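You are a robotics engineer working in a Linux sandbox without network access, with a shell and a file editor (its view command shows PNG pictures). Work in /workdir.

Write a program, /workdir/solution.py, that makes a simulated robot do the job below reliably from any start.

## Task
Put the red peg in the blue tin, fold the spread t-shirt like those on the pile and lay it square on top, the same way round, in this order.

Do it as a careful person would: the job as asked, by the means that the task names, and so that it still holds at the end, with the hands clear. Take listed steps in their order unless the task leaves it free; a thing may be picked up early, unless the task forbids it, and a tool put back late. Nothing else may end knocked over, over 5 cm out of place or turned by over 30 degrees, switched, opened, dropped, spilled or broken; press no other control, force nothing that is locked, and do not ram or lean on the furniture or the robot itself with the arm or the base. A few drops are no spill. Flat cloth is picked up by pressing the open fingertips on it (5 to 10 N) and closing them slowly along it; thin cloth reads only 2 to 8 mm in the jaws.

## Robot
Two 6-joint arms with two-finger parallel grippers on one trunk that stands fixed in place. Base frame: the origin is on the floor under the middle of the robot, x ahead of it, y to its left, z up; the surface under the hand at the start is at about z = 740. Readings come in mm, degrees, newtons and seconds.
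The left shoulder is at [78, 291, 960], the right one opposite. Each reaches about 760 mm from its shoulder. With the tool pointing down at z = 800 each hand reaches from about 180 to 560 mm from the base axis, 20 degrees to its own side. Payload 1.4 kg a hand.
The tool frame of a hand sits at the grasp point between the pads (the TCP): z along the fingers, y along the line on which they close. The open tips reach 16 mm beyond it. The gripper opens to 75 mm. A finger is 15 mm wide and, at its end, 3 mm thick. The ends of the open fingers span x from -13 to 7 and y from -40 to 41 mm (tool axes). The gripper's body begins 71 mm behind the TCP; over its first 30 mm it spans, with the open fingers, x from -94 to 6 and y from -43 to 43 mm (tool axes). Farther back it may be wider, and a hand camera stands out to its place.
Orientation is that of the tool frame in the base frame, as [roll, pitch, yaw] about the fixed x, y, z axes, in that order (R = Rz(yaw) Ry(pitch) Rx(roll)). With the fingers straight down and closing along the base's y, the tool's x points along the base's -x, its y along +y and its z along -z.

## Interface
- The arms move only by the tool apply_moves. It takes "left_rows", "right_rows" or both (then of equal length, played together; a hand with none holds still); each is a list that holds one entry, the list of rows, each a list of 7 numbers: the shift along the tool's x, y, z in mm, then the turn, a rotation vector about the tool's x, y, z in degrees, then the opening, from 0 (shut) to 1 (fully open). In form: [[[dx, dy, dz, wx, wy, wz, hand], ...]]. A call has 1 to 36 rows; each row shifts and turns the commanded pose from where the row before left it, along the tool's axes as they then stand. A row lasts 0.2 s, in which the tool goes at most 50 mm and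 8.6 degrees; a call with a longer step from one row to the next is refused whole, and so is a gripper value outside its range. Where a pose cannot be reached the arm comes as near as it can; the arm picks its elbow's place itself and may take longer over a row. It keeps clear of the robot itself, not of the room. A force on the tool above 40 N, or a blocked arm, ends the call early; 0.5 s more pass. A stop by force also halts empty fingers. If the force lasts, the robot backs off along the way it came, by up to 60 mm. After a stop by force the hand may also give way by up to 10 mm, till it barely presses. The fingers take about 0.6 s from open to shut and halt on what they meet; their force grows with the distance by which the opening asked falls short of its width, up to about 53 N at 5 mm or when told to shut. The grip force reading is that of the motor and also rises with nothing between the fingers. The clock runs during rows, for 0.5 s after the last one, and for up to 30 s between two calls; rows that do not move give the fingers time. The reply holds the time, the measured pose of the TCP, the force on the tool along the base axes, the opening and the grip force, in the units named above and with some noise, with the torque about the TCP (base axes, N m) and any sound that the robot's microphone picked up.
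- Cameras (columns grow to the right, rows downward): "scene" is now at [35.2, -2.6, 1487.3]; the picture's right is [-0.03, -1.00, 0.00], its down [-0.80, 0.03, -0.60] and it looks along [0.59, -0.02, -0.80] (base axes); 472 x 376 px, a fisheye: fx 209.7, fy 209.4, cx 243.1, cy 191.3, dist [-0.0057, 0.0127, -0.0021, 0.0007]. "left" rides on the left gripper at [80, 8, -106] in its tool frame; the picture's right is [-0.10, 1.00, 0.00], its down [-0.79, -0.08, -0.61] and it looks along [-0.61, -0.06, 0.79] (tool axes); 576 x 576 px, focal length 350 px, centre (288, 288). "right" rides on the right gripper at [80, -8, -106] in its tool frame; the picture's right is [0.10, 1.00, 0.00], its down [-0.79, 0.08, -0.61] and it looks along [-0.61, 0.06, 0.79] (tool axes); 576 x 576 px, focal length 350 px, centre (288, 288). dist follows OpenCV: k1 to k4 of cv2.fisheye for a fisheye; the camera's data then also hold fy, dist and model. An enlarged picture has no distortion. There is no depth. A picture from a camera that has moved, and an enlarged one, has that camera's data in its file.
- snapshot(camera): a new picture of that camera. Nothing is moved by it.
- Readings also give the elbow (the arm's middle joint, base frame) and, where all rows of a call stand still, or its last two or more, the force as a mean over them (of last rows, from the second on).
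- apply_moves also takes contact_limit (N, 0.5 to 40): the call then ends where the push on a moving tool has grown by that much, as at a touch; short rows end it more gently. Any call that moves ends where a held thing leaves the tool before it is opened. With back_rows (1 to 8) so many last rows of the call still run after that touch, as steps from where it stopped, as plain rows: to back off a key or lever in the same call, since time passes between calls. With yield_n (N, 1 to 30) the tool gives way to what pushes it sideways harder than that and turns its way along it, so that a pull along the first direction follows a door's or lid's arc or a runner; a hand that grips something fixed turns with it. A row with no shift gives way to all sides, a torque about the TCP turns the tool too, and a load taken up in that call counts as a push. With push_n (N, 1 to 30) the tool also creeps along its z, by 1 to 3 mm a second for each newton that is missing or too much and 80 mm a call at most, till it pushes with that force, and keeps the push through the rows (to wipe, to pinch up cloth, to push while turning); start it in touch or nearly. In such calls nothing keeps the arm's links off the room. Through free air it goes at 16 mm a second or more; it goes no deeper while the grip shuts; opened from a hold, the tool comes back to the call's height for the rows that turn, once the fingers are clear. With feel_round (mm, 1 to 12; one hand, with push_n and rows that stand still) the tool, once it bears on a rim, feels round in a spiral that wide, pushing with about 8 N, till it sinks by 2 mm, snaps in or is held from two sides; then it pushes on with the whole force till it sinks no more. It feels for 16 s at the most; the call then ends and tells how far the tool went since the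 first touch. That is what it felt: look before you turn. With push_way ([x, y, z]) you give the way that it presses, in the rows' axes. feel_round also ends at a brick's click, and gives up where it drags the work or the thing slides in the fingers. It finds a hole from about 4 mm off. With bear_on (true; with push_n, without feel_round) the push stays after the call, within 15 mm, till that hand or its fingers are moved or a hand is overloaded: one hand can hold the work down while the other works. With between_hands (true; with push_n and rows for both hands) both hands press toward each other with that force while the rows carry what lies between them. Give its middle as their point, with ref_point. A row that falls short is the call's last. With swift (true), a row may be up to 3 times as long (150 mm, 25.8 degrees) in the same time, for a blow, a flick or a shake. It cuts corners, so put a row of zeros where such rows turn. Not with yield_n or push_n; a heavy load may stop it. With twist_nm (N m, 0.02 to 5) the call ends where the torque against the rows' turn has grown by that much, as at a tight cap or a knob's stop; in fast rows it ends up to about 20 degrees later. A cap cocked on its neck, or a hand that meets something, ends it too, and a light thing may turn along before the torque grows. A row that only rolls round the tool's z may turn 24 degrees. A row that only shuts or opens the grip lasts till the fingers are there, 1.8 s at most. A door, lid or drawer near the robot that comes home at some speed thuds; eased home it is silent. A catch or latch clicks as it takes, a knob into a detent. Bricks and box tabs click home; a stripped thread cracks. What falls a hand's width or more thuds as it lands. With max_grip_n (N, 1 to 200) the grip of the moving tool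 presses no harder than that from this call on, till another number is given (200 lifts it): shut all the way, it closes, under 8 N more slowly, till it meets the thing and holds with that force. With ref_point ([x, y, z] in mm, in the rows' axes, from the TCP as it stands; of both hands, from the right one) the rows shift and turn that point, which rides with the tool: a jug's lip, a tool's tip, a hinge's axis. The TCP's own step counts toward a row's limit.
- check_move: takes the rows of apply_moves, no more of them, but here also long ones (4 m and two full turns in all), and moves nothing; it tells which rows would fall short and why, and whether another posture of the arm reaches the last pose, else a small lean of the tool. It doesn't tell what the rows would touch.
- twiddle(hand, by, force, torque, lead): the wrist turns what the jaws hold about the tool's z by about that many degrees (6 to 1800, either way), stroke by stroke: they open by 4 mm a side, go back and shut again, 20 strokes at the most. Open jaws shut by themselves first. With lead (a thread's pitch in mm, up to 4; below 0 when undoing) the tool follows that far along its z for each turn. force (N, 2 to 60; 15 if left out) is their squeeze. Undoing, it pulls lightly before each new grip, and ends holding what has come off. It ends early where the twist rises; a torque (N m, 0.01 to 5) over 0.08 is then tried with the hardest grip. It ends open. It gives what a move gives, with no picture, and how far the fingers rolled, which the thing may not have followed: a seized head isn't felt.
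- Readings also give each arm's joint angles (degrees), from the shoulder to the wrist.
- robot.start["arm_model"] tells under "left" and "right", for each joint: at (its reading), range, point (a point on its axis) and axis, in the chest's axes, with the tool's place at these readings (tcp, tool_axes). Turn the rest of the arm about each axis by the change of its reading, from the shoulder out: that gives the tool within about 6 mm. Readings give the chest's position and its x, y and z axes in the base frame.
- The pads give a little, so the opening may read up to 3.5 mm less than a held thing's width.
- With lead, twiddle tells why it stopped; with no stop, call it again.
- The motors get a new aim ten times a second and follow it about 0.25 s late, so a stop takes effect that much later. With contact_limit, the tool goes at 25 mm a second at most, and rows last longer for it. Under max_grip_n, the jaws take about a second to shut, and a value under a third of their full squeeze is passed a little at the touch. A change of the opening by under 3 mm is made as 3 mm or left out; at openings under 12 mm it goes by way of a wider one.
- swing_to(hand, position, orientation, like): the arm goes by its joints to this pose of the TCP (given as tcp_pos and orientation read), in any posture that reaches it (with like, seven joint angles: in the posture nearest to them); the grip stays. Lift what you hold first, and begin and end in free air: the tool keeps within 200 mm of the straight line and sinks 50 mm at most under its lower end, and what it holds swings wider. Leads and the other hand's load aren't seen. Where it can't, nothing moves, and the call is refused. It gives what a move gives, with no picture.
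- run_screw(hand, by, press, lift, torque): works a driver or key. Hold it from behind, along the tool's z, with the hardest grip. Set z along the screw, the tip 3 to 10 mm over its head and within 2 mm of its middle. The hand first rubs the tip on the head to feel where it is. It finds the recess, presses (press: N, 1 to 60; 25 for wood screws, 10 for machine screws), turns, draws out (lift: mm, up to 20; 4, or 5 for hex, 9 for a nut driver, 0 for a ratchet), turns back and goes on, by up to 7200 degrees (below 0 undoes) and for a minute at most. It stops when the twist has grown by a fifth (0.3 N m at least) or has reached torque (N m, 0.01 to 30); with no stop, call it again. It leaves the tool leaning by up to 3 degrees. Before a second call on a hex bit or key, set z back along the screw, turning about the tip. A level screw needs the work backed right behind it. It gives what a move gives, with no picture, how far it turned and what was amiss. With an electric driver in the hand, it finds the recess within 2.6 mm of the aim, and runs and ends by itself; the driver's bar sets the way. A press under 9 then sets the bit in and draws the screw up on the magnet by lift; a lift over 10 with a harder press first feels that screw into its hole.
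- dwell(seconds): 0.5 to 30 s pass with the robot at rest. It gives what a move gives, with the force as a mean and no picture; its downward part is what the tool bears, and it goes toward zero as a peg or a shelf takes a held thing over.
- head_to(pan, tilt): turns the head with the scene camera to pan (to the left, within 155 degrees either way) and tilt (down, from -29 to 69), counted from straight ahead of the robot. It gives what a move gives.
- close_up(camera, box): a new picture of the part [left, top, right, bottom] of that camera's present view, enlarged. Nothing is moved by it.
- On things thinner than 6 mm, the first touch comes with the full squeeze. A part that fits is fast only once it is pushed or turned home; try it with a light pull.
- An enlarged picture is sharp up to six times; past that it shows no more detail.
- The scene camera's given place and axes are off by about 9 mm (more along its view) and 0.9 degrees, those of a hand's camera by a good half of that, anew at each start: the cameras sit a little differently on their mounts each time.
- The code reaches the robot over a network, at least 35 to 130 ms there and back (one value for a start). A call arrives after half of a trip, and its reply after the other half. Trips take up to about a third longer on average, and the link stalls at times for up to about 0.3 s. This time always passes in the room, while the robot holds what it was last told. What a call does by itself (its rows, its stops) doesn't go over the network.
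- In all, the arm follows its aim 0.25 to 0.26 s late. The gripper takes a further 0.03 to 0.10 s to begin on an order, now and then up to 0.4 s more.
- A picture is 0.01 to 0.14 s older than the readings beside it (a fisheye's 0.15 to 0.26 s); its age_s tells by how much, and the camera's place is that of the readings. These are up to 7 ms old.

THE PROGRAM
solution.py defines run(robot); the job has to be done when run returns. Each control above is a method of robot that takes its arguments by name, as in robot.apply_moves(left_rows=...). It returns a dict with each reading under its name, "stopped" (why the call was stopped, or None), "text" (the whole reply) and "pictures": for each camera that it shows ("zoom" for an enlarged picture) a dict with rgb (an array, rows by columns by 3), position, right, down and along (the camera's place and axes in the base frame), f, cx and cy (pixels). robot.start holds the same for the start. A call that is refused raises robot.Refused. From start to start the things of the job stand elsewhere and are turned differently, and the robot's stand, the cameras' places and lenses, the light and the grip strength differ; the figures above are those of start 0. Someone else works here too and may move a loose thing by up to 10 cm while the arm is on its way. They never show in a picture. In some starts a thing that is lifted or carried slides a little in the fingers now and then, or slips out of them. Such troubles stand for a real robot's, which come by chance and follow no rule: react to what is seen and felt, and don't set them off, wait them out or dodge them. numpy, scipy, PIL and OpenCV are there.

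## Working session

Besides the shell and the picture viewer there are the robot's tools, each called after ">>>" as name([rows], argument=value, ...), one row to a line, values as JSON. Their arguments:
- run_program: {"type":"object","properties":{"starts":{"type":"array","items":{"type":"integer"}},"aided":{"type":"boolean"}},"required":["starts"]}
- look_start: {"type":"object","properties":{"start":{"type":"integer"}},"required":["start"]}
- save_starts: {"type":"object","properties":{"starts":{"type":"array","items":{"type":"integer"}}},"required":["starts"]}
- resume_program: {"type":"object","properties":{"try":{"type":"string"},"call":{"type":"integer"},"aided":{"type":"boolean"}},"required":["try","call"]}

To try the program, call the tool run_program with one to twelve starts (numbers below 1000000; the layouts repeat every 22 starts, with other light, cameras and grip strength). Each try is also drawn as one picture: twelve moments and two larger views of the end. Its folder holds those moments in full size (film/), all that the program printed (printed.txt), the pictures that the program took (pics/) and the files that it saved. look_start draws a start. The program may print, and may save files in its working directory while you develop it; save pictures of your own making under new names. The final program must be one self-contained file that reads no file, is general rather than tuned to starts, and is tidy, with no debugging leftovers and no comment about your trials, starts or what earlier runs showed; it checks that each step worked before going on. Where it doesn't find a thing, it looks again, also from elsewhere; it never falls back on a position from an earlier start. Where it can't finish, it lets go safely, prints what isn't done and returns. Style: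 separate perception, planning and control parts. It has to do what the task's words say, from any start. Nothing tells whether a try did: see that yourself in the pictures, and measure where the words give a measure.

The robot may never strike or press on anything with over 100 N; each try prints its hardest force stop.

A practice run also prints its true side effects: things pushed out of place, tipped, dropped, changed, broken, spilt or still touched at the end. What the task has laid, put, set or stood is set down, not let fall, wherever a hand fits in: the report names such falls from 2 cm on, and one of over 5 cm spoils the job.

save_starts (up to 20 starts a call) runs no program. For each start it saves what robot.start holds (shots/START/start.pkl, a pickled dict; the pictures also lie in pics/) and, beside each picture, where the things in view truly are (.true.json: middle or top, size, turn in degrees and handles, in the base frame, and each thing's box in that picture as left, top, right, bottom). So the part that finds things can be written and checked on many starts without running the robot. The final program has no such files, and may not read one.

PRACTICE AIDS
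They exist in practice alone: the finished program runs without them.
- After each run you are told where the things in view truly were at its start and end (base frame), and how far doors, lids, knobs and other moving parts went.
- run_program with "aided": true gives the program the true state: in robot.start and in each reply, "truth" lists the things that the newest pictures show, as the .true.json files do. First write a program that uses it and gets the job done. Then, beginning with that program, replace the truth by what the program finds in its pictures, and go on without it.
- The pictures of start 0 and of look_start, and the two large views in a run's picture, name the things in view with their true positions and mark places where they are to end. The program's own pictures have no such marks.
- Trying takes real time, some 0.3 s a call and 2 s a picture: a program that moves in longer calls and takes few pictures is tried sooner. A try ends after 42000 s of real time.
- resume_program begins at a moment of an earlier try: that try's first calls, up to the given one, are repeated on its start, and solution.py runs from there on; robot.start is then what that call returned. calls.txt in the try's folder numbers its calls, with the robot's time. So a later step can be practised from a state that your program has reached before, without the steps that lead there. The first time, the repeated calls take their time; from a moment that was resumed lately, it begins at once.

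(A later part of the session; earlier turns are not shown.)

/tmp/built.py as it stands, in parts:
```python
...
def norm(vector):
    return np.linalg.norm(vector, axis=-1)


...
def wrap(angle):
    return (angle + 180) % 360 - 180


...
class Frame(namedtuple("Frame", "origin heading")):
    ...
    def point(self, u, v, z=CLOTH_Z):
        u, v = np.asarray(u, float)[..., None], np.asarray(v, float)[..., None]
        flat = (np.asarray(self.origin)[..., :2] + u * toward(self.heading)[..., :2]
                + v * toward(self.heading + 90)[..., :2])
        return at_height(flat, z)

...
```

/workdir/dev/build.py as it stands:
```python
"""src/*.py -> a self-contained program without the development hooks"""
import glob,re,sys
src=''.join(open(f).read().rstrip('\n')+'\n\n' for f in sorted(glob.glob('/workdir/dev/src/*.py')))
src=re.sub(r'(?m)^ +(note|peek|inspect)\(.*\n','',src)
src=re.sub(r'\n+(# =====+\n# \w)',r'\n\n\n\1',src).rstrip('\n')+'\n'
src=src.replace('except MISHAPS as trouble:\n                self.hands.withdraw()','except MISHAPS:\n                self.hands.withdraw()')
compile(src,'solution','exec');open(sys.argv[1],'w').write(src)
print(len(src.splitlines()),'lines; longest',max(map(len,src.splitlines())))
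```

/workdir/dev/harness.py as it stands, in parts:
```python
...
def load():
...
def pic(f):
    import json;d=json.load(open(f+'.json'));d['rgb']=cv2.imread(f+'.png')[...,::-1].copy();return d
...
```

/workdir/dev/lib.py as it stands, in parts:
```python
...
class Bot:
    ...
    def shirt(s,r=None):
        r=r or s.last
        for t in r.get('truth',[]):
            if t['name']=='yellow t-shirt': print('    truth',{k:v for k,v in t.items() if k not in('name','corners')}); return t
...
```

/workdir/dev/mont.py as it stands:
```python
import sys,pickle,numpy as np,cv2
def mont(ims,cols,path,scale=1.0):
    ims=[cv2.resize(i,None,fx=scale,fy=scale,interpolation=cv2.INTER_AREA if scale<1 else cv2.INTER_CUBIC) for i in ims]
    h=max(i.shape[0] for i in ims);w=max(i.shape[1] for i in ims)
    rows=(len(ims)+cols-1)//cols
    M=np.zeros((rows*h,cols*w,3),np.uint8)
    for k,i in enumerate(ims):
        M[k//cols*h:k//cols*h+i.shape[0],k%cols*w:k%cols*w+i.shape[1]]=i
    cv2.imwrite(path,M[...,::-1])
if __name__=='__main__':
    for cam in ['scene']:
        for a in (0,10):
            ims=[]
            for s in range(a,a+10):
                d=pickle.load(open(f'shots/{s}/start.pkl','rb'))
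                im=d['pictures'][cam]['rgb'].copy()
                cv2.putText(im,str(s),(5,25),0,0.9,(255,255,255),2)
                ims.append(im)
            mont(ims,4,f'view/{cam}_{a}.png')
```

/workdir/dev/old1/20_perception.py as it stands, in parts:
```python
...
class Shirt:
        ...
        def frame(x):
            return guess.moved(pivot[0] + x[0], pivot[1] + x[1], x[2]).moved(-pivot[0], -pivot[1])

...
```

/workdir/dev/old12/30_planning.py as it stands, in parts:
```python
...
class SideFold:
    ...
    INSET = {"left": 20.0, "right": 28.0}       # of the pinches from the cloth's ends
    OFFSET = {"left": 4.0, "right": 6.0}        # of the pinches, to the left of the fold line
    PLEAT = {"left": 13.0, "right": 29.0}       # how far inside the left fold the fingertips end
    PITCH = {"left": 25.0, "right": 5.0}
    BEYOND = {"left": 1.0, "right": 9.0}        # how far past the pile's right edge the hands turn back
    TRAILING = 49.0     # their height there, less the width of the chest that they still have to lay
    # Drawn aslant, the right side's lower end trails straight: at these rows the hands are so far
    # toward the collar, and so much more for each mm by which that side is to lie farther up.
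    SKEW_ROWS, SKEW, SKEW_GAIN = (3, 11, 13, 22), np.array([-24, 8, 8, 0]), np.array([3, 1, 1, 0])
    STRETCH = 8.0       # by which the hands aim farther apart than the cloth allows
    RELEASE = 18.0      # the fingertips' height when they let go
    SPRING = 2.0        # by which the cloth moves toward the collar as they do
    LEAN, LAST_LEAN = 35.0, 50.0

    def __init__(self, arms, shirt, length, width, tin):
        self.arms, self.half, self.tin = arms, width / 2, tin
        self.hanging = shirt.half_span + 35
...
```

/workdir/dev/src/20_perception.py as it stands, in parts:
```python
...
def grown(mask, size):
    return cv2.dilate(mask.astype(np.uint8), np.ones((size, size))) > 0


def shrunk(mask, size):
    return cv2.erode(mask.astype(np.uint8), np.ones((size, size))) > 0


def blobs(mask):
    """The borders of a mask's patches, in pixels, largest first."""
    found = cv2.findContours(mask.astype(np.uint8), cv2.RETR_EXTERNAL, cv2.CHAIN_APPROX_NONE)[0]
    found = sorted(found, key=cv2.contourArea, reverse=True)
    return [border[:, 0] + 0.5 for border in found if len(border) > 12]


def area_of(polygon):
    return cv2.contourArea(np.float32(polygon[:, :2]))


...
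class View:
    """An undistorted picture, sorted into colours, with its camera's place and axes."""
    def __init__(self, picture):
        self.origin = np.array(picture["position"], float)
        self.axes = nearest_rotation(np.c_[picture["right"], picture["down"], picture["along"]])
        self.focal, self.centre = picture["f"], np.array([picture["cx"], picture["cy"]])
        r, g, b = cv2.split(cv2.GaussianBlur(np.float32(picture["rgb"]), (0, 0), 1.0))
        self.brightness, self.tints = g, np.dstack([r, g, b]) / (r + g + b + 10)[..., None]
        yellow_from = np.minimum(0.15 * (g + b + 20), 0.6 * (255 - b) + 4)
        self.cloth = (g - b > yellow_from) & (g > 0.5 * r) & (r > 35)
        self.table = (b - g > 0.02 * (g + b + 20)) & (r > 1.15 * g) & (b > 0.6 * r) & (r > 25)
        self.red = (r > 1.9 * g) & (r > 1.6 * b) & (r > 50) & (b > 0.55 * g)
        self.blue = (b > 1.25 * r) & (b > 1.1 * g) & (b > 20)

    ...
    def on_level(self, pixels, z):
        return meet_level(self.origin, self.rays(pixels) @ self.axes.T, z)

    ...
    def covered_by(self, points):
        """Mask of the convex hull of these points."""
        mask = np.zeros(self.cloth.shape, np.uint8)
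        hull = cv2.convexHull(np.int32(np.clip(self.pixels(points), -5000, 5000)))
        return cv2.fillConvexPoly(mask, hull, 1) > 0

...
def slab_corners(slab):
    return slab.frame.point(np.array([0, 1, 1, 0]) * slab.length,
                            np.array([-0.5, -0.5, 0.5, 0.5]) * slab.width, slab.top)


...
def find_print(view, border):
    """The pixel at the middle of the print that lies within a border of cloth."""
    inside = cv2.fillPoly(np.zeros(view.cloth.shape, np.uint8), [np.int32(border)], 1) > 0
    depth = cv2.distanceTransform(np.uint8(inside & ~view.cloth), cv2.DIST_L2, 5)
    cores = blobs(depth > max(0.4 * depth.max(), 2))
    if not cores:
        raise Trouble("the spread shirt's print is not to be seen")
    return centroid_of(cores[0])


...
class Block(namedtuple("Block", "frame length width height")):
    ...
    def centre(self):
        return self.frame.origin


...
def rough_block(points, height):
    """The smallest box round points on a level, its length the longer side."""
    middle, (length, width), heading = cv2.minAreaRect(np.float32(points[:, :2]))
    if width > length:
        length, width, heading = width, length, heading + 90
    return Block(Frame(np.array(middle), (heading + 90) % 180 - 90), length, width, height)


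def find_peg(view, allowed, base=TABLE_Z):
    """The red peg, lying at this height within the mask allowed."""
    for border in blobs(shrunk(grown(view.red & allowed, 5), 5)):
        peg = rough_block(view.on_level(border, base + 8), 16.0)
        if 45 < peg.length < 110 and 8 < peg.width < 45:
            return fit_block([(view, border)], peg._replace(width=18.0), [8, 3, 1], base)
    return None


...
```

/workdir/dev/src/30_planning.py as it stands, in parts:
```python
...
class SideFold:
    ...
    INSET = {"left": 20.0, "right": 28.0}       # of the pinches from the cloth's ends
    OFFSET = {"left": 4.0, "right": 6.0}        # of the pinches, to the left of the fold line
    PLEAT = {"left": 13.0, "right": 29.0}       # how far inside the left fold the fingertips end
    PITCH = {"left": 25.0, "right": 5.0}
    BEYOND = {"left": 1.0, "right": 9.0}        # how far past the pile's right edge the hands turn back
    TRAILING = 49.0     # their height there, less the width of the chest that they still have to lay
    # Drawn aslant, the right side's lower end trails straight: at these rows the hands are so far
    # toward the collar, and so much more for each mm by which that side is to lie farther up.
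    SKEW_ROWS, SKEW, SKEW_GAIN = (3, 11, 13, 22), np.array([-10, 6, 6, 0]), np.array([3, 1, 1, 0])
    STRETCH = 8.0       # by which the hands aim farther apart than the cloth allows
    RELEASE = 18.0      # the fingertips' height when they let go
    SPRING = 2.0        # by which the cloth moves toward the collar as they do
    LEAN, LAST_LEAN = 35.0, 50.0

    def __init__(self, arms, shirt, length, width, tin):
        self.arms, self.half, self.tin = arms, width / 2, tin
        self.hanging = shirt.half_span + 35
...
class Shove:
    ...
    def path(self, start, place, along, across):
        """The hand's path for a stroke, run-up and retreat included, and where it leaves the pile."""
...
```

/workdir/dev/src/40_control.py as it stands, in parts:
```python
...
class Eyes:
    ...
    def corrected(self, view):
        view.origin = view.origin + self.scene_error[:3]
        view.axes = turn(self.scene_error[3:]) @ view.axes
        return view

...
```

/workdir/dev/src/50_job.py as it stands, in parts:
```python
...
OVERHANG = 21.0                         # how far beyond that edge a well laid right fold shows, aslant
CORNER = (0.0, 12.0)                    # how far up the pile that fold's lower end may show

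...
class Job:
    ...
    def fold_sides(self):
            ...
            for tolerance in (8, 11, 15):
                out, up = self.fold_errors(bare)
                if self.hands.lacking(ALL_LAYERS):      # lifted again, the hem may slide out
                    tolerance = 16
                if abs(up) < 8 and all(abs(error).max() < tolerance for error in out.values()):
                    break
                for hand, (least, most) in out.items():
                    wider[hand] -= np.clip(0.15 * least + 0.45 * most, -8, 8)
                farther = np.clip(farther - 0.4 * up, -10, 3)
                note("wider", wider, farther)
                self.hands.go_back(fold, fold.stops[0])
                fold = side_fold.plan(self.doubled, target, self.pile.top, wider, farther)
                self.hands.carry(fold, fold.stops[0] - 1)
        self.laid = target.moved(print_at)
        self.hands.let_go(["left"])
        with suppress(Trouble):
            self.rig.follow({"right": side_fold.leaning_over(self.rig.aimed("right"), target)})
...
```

View /workdir/view/m.png

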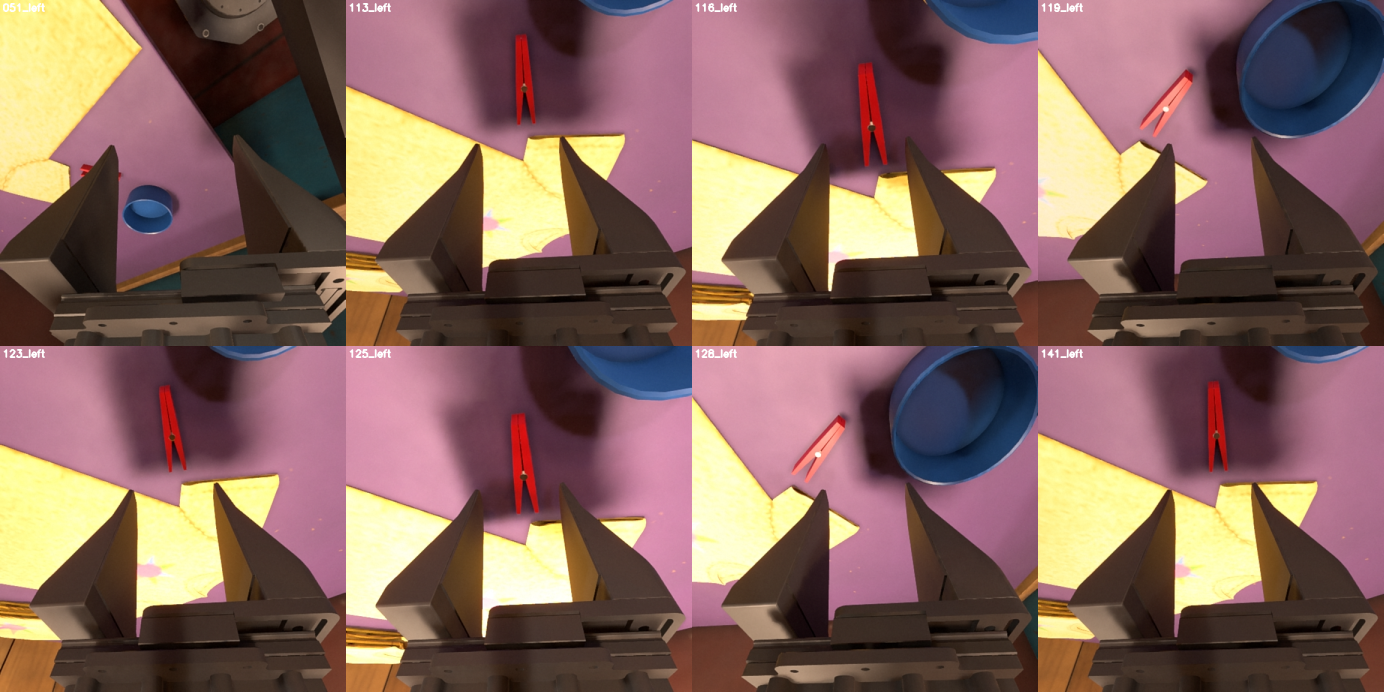

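```bash
cd /workdir; sed -n 28,50p dev/src/20_perception.py; python3 - <<'E'
p='dev/src/20_perception.py';s=open(p).read()
s=s.replace('''        self.brightness, self.tints = g, np.dstack([r, g, b]) / (r + g + b + 10)[..., None]
''','''        self.brightness, self.redness = g, r - g
        self.tints = np.dstack([r, g, b]) / (r + g + b + 10)[..., None]
''')
s=s.replace('''    """The red peg, lying at this height within the mask allowed."""
    for border in blobs(shrunk(grown(view.red & allowed, 5), 5)):
''','''    """The red peg, lying at this height within the mask allowed."""
    def redness(border):        # deep shadows look faintly red too
        return view.redness[filled(border, view)].mean()

    for border in sorted(blobs(shrunk(grown(view.red & allowed, 5), 5)), key=redness, reverse=True):
''')
s=s.replace('''    inside = cv2.fillPoly(np.zeros(view.cloth.shape, np.uint8), [np.int32(border)], 1) > 0
    depth = cv2.distanceTransform(np.uint8(inside & ~view.cloth), cv2.DIST_L2, 5)
''','''    depth = cv2.distanceTransform(np.uint8(filled(border, view) & ~view.cloth), cv2.DIST_L2, 5)
''')
s=s.replace('''def area_of(polygon):''','''def filled(border, view):
    return cv2.fillPoly(np.zeros(view.cloth.shape, np.uint8), [np.int32(border)], 1) > 0


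def area_of(polygon):''')
open(p,'w').write(s)
p='dev/src/30_planning.py';s=open(p).read()
s=s.replace("np.array([-10, 6, 6, 0])","np.array([-24, 8, 8, 0])")
open(p,'w').write(s)
p='dev/src/50_job.py';s=open(p).read()
s=s.replace("CORNER = (0.0, 12.0)                    #","CORNER = (-4.0, 14.0)                   #")
s=s.replace("farther = np.clip(farther - 0.4 * up, -10, 3)","farther = np.clip(farther - 0.4 * up, -8, 7)")
open(p,'w').write(s)
E
grep -n "fillPoly" dev/src/*; cat > dev/t18.py <<'E'
import sys,glob,pickle,re,numpy as np
sys.path.insert(0,'/workdir/dev')
from harness import *
m=load();n=0;R=[];S=[]
for d in sorted(glob.glob('runs/04[247]_*')):
    j=pickle.load(open(glob.glob(d+'/ck_getready*')[0],'rb'))
    P=sorted(glob.glob(d+'/pics/*_left.png')+glob.glob(d+'/pics/*_zoom.png'));P=[p for p in P if 100<int(p.split('/')[-1][:3])<150][:7]
    for p in P:
        v=m.View(pic(p[:-4]))
        if 'zoom' in p: v=j.eyes.corrected(v)
        chest=j.spread.point(j.shirt.print_at+np.array([-85,-85,60,60]),[-70,70,70,-70]);allowed=v.covered_by(j.table)&~(v.covered_by(chest)|v.covered_by(m.slab_corners(j.pile)))
        C=[]
        for b in m.blobs(m.shrunk(m.grown(v.red&allowed,5),5)):
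            k=m.rough_block(v.on_level(b,748),16.);r=v.redness[m.filled(b,v)].mean()
            if not np.isfinite(r): print('nan',p)
            if 45<k.length<110 and 8<k.width<45: C.append((int(r),k.frame.origin.round().tolist(),int(k.length)))
        n+=1
        if len(C)>1: print(p,C)
        elif C: R.append(C[0][0])
print(n,np.percentile(R,[0,2,10,50,100]))
E
python3 dev/t18.py
```

```text
def grown(mask, size):
    return cv2.dilate(mask.astype(np.uint8), np.ones((size, size))) > 0


def shrunk(mask, size):
    return cv2.erode(mask.astype(np.uint8), np.ones((size, size))) > 0


def blobs(mask):
    """The borders of a mask's patches, in pixels, largest first."""
    found = cv2.findContours(mask.astype(np.uint8), cv2.RETR_EXTERNAL, cv2.CHAIN_APPROX_NONE)[0]
    found = sorted(found, key=cv2.contourArea, reverse=True)
    return [border[:, 0] + 0.5 for border in found if len(border) > 12]


def area_of(polygon):
    return cv2.contourArea(np.float32(polygon[:, :2]))


def centroid_of(polygon):
    moments = cv2.moments(np.float32(polygon[:, :2]))
    return np.array([moments["m10"], moments["m01"]]) / moments["m00"]

dev/src/20_perception.py:44:    return cv2.fillPoly(np.zeros(view.cloth.shape, np.uint8), [np.int32(border)], 1) > 0
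runs/042_start470/pics/101_zoom.png [(57, [370.0, -531.0], 63), (58, [393.0, -479.0], 51)]
runs/044_start516/pics/113_left.png [(125, [502.0, 117.0], 82), (28, [495.0, 163.0], 51)]
runs/044_start516/pics/116_left.png [(130, [506.0, 115.0], 87), (29, [488.0, 162.0], 61)]
runs/047_start516/pics/113_left.png [(123, [502.0, 116.0], 82), (28, [494.0, 163.0], 51)]
runs/047_start516/pics/123_left.png [(130, [501.0, 115.0], 82), (28, [494.0, 164.0], 57)]
252 [ 28.   32.8  87.9 101.  154. ]
```

```bash
cd /workdir; sed -i 's/        elif C: R.append(C\[0\]\[0\])/        elif C: R.append(C[0][0]); C[0][0]<80 and print("low",p,C)/' dev/t18.py; python3 dev/t18.py | grep low; cat > dev/t19.py <<'E'
import sys,glob,pickle,json,numpy as np
sys.path.insert(0,'/workdir/dev')
from harness import *
m=load();R=[]
for d in sorted(glob.glob('runs/04[0135]_*')):
    r=[]
    for p in sorted(glob.glob(d+'/pics/*_left.png'))[15:]+sorted(glob.glob(d+'/pics/*_zoom.png'))[3:5]:
        v=m.View(pic(p[:-4]));C=[]
        for b in m.blobs(m.shrunk(m.grown(v.red,5),5)):
            k=m.rough_block(v.on_level(b,748),16.)
            if 45<k.length<110 and 8<k.width<45 and k.frame.origin[1]>-60 and 250<k.frame.origin[0]<700: C.append(int(v.redness[m.filled(b,v)].mean()))
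        r.append(max(C,default=0))
    R.append((min([a for a in r if a],default=0),d[5:],r))
for a in sorted(R)[:10]: print(a)
E
python3 dev/t19.py
```

```text
low runs/042_start533/pics/101_zoom.png [(54, [357.0, -570.0], 68)]
low runs/044_start516/pics/127_left.png [(31, [971.0, -418.0], 61)]
low runs/044_start516/pics/129_left.png [(32, [967.0, -414.0], 63)]
low runs/044_start524/pics/126_left.png [(28, [913.0, -353.0], 57)]
low runs/044_start577/pics/101_zoom.png [(53, [355.0, -570.0], 67)]
low runs/047_start516/pics/101_zoom.png [(33, [359.0, -549.0], 60)]
low runs/047_start516/pics/116_left.png [(29, [490.0, 162.0], 61)]
low runs/047_start585/pics/101_zoom.png [(51, [330.0, -529.0], 56)]
low runs/047_start585/pics/109_zoom.png [(79, [320.0, 75.0], 69)]
low runs/047_start585/pics/111_zoom.png [(79, [320.0, 74.0], 69)]
(29, '045_start592', [105, 131, 29, 113, 105, 106])
(61, '041_start547', [117, 0, 61, 116, 104, 105])
(71, '041_start541', [71, 0, 98, 147, 94, 94])
(77, '043_start579', [77, 104, 106, 120, 78, 78])
(78, '041_start542', [78, 94, 107, 122, 98, 98])
(79, '043_start574', [96, 0, 0, 142, 79, 79])
(79, '045_start585', [90, 0, 0, 146, 79, 79])
(80, '040_start531', [80, 0, 0, 126, 88, 88])
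(80, '040_start535', [80, 95, 94, 102, 95, 96])
(80, '045_start586', [80, 97, 98, 129, 96, 97])
```

```bash
cd /workdir; python3 - <<'E'
p='dev/src/20_perception.py';s=open(p).read()
s=s.replace("if 45 < peg.length < 110 and 8 < peg.width < 45:","if 45 < peg.length < 110 and 8 < peg.width < 45 and redness(border) > 42:")
open(p,'w').write(s)
E
python3 dev/build.py dev/built_v6.py; cp dev/built_v6.py solution.py; diff dev/built_v5.py solution.py; grep -nE "note\(|peek\(|inspect\(|truth|open\(|imwrite" solution.py
python3 - <<'E'
import sys,glob,numpy as np,importlib.util
sys.path.insert(0,'dev')
from harness import pic
def mod(f):
    sp=importlib.util.spec_from_file_location('s',f);m=importlib.util.module_from_spec(sp);sp.loader.exec_module(m);return m
for f in ('dev/built_v5.py','solution.py'):
    m=mod(f)
    for n in ('113','116','119','125'):
        v=m.View(pic('runs/047_start516/pics/%s_left'%n));p=m.find_peg(v,v.covered_by(np.array([[x,y,740.] for x in (250,700) for y in (0,400)])));print(f,n,p and (p.centre.round(),round(p.length)))
E
```

```text
1944 lines; longest 110
275a276,279
> def filled(border, view):
>     return cv2.fillPoly(np.zeros(view.cloth.shape, np.uint8), [np.int32(border)], 1) > 0
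> 
> 
293c297,298
<         self.brightness, self.tints = g, np.dstack([r, g, b]) / (r + g + b + 10)[..., None]
---
>         self.brightness, self.redness = g, r - g
>         self.tints = np.dstack([r, g, b]) / (r + g + b + 10)[..., None]
509,510c514
<     inside = cv2.fillPoly(np.zeros(view.cloth.shape, np.uint8), [np.int32(border)], 1) > 0
<     depth = cv2.distanceTransform(np.uint8(inside & ~view.cloth), cv2.DIST_L2, 5)
---
>     depth = cv2.distanceTransform(np.uint8(filled(border, view) & ~view.cloth), cv2.DIST_L2, 5)
581c585,588
<     for border in blobs(shrunk(grown(view.red & allowed, 5), 5)):
---
>     def redness(border):        # deep shadows look faintly red too
>         return view.redness[filled(border, view)].mean()
> 
>     for border in sorted(blobs(shrunk(grown(view.red & allowed, 5), 5)), key=redness, reverse=True):
583c590
<         if 45 < peg.length < 110 and 8 < peg.width < 45:
---
>         if 45 < peg.length < 110 and 8 < peg.width < 45 and redness(border) > 42:
984c991
<     SKEW_ROWS, SKEW, SKEW_GAIN = (3, 11, 13, 22), np.array([-10, 6, 6, 0]), np.array([3, 1, 1, 0])
---
>     SKEW_ROWS, SKEW, SKEW_GAIN = (3, 11, 13, 22), np.array([-24, 8, 8, 0]), np.array([3, 1, 1, 0])
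1066a1074,1082
> def plan_tucks(arm, pile):
>     """Paths on which the shut fingertips push cloth back that stands out over this pile's lower end."""
>     u = np.array([-40, -28, -18, -10, -4, -1, -20, -40])
>     lean = np.interp(u, [-40, -10], [5, 20])        # the fingertips lead, so the cloth is not bent down
>     return [hand_path(arm, pile.frame.point(u, v, pile.top - 8), np.full(len(u), pile.frame.heading + 90),
>                       pitch=(0, 15), roll=(-lean, 8), floor=pile.top - 20)
>             for v in (-24, -50, -76)]
> 
> 
1483c1499
<         """Press lightly on one place after the other, straight down, and park."""
---
>         """Press lightly on one place after the other, straight down."""
1489c1505,1514
<         self.park(hand)
---
> 
>     def tuck(self, hand, paths):
>         """Come down with shut fingers, push along one path after the other, and rise."""
>         rig, arm = self.rig, self.arms[hand]
>         rig.travel({hand: above(arm, part(paths[0], 0), 75)}, 0)
>         for path in paths:
>             rig.travel({hand: part(path, 0)}, rows=3)
>             rig.settle([hand])
>             rig.follow({hand: path})
>         rig.travel({hand: above(arm, part(paths[-1], -1), 75)}, rows=3)
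1562c1587
< CORNER = (0.0, 12.0)                    # how far up the pile that fold's lower end may show
---
> CORNER = (-4.0, 14.0)                   # how far up the pile that fold's lower end may show
1871c1896
<                 farther = np.clip(farther - 0.4 * up, -10, 3)
---
>                 farther = np.clip(farther - 0.4 * up, -8, 7)
1881a1907
>         """Pat the laid shirt's folds flat and make its lower end flush with the pile."""
1882a1909,1910
>         self.hands.tuck("right", plan_tucks(self.arms["right"], self.pile))
>         self.hands.park("right")
dev/built_v5.py 113 (array([502., 116.]), 74)
dev/built_v5.py 116 (array([484., 166.]), 56)
dev/built_v5.py 119 (array([496., 112.]), 71)
dev/built_v5.py 125 (array([486., 166.]), 57)
solution.py 113 (array([502., 116.]), 74)
solution.py 116 None
solution.py 119 (array([496., 112.]), 71)
solution.py 125 None
```

```bash
cd /workdir; python3 - <<'E'
import sys,glob,numpy as np,cv2
sys.path.insert(0,'dev')
from harness import *
from mont import mont
m=load();ims=[]
for f in ('047_start516/pics/116_left','047_start516/pics/125_left','044_start516/pics/116_left'):
    p=pic('runs/'+f);v=m.View(p);im=p['rgb'].copy()
    for b in m.blobs(m.shrunk(m.grown(v.red,5),5)):
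        k=m.rough_block(v.on_level(b,748),16.);print(f[:3],k.frame.origin.round(),round(k.length),round(k.width),round(v.redness[m.filled(b,v)].mean()))
        cv2.polylines(im,[np.int32(b)],True,(0,255,255))
    print('redness in mask',np.histogram(v.redness[v.red],np.arange(20,170,10))[0])
    ims.append(im[:400,100:500])
mont(ims,3,'view/m.png',1)
E
```

```text
047 [494.  99.] 88 58 103
047 [2109. -531.] 2174 114 53
047 [490. 162.] 61 21 30
047 [492. 172.] 15 6 25
047 [ 620. -124.] 23 11 43
047 [540. 109.] 23 2 34
redness in mask [1309 3170  625 1985  192  161  168  184  173  207  215  302  417  720]
047 [492. 102.] 87 48 119
047 [489. 164.] 67 27 30
047 [2318. -601.] 1488 105 61
047 [533. 102.] 21 6 40
047 [1287. -145.] 190 20 55
047 [ 622. -126.] 16 6 47
redness in mask [1975 5379  637  586  721  152  142  170  138  150  176  203  247  332]
044 [506. 115.] 87 26 131
044 [488. 162.] 62 20 29
044 [2080. -411.] 1705 107 52
044 [500.  67.] 24 18 33
redness in mask [1418 1458  398 1062  206  117  187  180  143  205  248  331  390  552]
```

View /workdir/view/m.png

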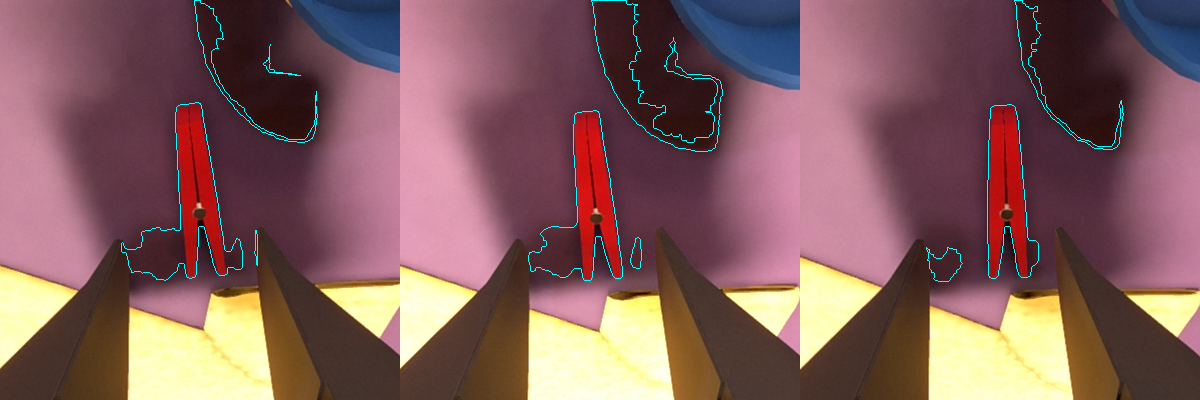

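```bash
cd /workdir; cp dev/old14/20_perception.py dev/src/20_perception.py; grep -n "\.red\b" dev/src/*; cat > dev/t20.py <<'E'
import sys,glob,numpy as np,cv2
sys.path.insert(0,'/workdir/dev')
from harness import *
m=load();A=np.array([[x,y,740.] for x in (260,680) for y in (-55,350)]);T=(40,48,56);D={t:[] for t in T};n=0
for d in sorted(glob.glob('runs/04[013457]_*')):
    L=sorted(glob.glob(d+'/pics/*_left.png'));P=L[15:17]+L[19:20]+sorted(glob.glob(d+'/pics/*_zoom.png'))[4:5]
    for p in P:
        q=pic(p[:-4]);v=m.View(q);r,g,b=cv2.split(cv2.GaussianBlur(np.float32(q['rgb']),(0,0),1.0));al=v.covered_by(A)&~m.grown(v.cloth,15)
        old=m.find_peg(v,al);n+=1
        for t in T:
            new=m.find_peg(v,al&(r-g>t))
            if (old is None)!=(new is None): print(t,p,'old',old and (old.centre.round(),round(old.length)),'new',new and (new.centre.round(),round(new.length)))
            elif old is not None:
                e=(m.norm(new.centre-old.centre),new.length-old.length,new.width-old.width,abs(m.wrap(2*(new.frame.heading-old.frame.heading)))/2);D[t].append(e)
                if e[0]>4 and t==48: print(t,p,np.round(e,1),old.centre.round(),new.centre.round())
for t in T: print(t,n,len(D[t]),np.percentile(D[t],[2,50,98],axis=0).T.round(1).tolist())
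E
python3 dev/t20.py
```

```text
dev/src/20_perception.py:64:        self.red = (r > 1.9 * g) & (r > 1.6 * b) & (r > 50) & (b > 0.55 * g)
dev/src/20_perception.py:348:    for border in blobs(shrunk(grown(view.red & allowed, 5), 5)):
48 runs/040_start534/pics/124_left.png old None new (array([422., 288.]), 82)
56 runs/040_start534/pics/124_left.png old None new (array([420., 287.]), 80)
40 runs/040_start537/pics/124_left.png old None new (array([403., 282.]), 89)
48 runs/040_start537/pics/124_left.png old None new (array([402., 282.]), 87)
56 runs/040_start537/pics/124_left.png old None new (array([401., 282.]), 85)
56 runs/041_start542/pics/114_left.png old (array([364.,  10.]), 66) new None
48 runs/041_start546/pics/125_left.png old None new (array([453., 248.]), 96)
56 runs/041_start546/pics/125_left.png old None new (array([449., 248.]), 89)
40 runs/041_start547/pics/122_left.png old None new (array([642., 172.]), 36)
48 runs/041_start548/pics/127_left.png old None new (array([412., 230.]), 94)
56 runs/041_start548/pics/127_left.png old None new (array([411., 230.]), 93)
48 runs/041_start558/pics/123_left.png old None new (array([587., 213.]), 98)
56 runs/041_start558/pics/123_left.png old None new (array([585., 212.]), 96)
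40 runs/043_start575/pics/122_left.png old None new (array([526., 269.]), 92)
48 runs/043_start575/pics/122_left.png old None new (array([526., 269.]), 92)
56 runs/043_start575/pics/122_left.png old None new (array([525., 269.]), 90)
48 runs/043_start579/pics/114_left.png [  4.9 -11.2  -0.7   3.1] [332.  38.] [327.  37.]
40 runs/043_start582/pics/123_left.png old None new (array([520., 213.]), 84)
48 runs/043_start582/pics/123_left.png old None new (array([520., 214.]), 83)
56 runs/043_start582/pics/123_left.png old None new (array([519., 213.]), 81)
40 runs/044_start494/pics/124_left.png old None new (array([538., 214.]), 95)
48 runs/044_start494/pics/124_left.png old None new (array([535., 214.]), 90)
56 runs/044_start494/pics/124_left.png old None new (array([532., 214.]), 85)
48 runs/044_start516/pics/127_left.png old None new (array([523., 218.]), 91)
56 runs/044_start516/pics/127_left.png old None new (array([522., 217.]), 88)
56 runs/044_start524/pics/126_left.png old None new (array([451., 253.]), 94)
56 runs/044_start545/pics/124_left.png old None new (array([564., 132.]), 96)
48 runs/044_start575/pics/125_left.png old None new (array([525., 266.]), 97)
56 runs/044_start575/pics/125_left.png old None new (array([524., 266.]), 96)
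48 runs/044_start582/pics/124_left.png old None new (array([526., 214.]), 94)
56 runs/044_start582/pics/124_left.png old None new (array([522., 214.]), 85)
56 runs/045_start586/pics/113_left.png old (array([364.,   2.]), 66) new None
48 runs/045_start589/pics/124_left.png old None new (array([561., 142.]), 97)
56 runs/045_start589/pics/124_left.png old None new (array([559., 142.]), 95)
48 runs/045_start590/pics/123_left.png old None new (array([434., 255.]), 94)
56 runs/045_start590/pics/123_left.png old None new (array([432., 256.]), 91)
48 runs/045_start592/pics/124_left.png [ 4.9 -9.8  0.3  0.8] [390. 224.] [386. 226.]
48 runs/047_start516/pics/116_left.png [55.5 20.6 -0.5 44.6] [484. 166.] [502. 113.]
56 runs/047_start575/pics/126_left.png old None new (array([523., 270.]), 94)
40 runs/047_start588/pics/123_left.png old None new (array([625., 157.]), 99)
48 runs/047_start588/pics/123_left.png old None new (array([625., 157.]), 99)
56 runs/047_start588/pics/123_left.png old None new (array([625., 157.]), 98)
40 runs/047_start589/pics/124_left.png old None new (array([559., 140.]), 98)
48 runs/047_start589/pics/124_left.png old None new (array([557., 140.]), 95)
56 runs/047_start589/pics/124_left.png old None new (array([556., 140.]), 94)
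40 217 166 [[0.0, 0.0, 1.5], [-1.8, 0.0, 0.2], [-0.5, 0.0, 0.2], [0.0, 0.0, 1.8]]
48 217 166 [[0.0, 0.2, 1.6], [-2.9, -0.1, 0.5], [-1.3, -0.0, 0.3], [0.0, 0.2, 3.0]]
56 217 164 [[0.0, 0.6, 5.8], [-10.3, -1.2, 0.5], [-3.1, -0.1, 0.3], [0.0, 0.3, 4.5]]
```

```bash
cd /workdir; python3 - <<'E'
import sys,glob,numpy as np,cv2
sys.path.insert(0,'dev')
from harness import *
m=load();A=np.array([[x,y,740.] for x in (260,680) for y in (-55,350)])
for f in ('047_start516/pics/116_left','047_start516/pics/125_left','047_start516/pics/144_left','044_start516/pics/116_left','043_start579/pics/114_left','041_start542/pics/114_left','045_start586/pics/113_left'):
    q=pic('runs/'+f);v=m.View(q);r,g,b=cv2.split(cv2.GaussianBlur(np.float32(q['rgb']),(0,0),1.0))
    print(f,[(lambda p:p and (*p.centre.round().astype(int).tolist(),round(p.length),round(p.width),round(p.frame.heading)))(m.find_peg(v,v.covered_by(A)&(r-g>t))) for t in (0,36,40,44,48)])
E
```

```text
047_start516/pics/116_left [(484, 166, 56, 16, -2), (502, 113, 77, 16, -47), (502, 113, 77, 16, -47), (502, 113, 77, 16, -47), (502, 113, 76, 16, -47)]
047_start516/pics/125_left [(486, 166, 57, 17, -2), (499, 109, 78, 19, -46), (500, 111, 76, 17, -45), (501, 111, 76, 16, -47), (501, 111, 76, 16, -47)]
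047_start516/pics/144_left [(483, 165, 60, 14, -8), (502, 113, 77, 16, -46), (502, 113, 77, 16, -46), (502, 113, 76, 16, -47), (501, 113, 76, 16, -46)]
044_start516/pics/116_left [(503, 114, 76, 17, -50), (503, 113, 76, 16, -48), (503, 113, 76, 16, -48), (503, 113, 76, 16, -48), (502, 113, 76, 16, -48)]
043_start579/pics/114_left [(332, 37, 70, 14, -9), (332, 37, 70, 14, -9), (332, 37, 69, 14, -9), (332, 37, 68, 14, -8), (330, 36, 65, 12, -11)]
041_start542/pics/114_left [(364, 10, 66, 12, 19), (364, 10, 65, 12, 20), (364, 10, 65, 12, 20), (364, 10, 65, 12, 20), (364, 10, 65, 12, 20)]
045_start586/pics/113_left [(364, 2, 66, 12, 18), (364, 2, 66, 12, 18), (364, 2, 65, 12, 18), (364, 2, 65, 12, 18), (364, 2, 65, 12, 18)]
```

```bash
cd /workdir; sed -i 's/self.red = (r > 1.9 \* g) \& (r > 1.6 \* b) \& (r > 50) \& (b > 0.55 \* g)/self.red = (r > 1.9 * g) \& (r > 1.6 * b) \& (r > g + 42) \& (b > 0.55 * g)/' dev/src/20_perception.py; python3 dev/build.py dev/built_v6.py; cp dev/built_v6.py solution.py; diff dev/built_v5.py solution.py | grep -c '^[<>]'; grep -n "self.red" solution.py; grep -nE "note\(|peek\(|inspect\(|truth|open\(|imwrite" solution.py; python3 -c "import solution"; rm -rf __pycache__
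```

```text
1937 lines; longest 110
33
297:        self.red = (r > 1.9 * g) & (r > 1.6 * b) & (r > g + 42) & (b > 0.55 * g)
```

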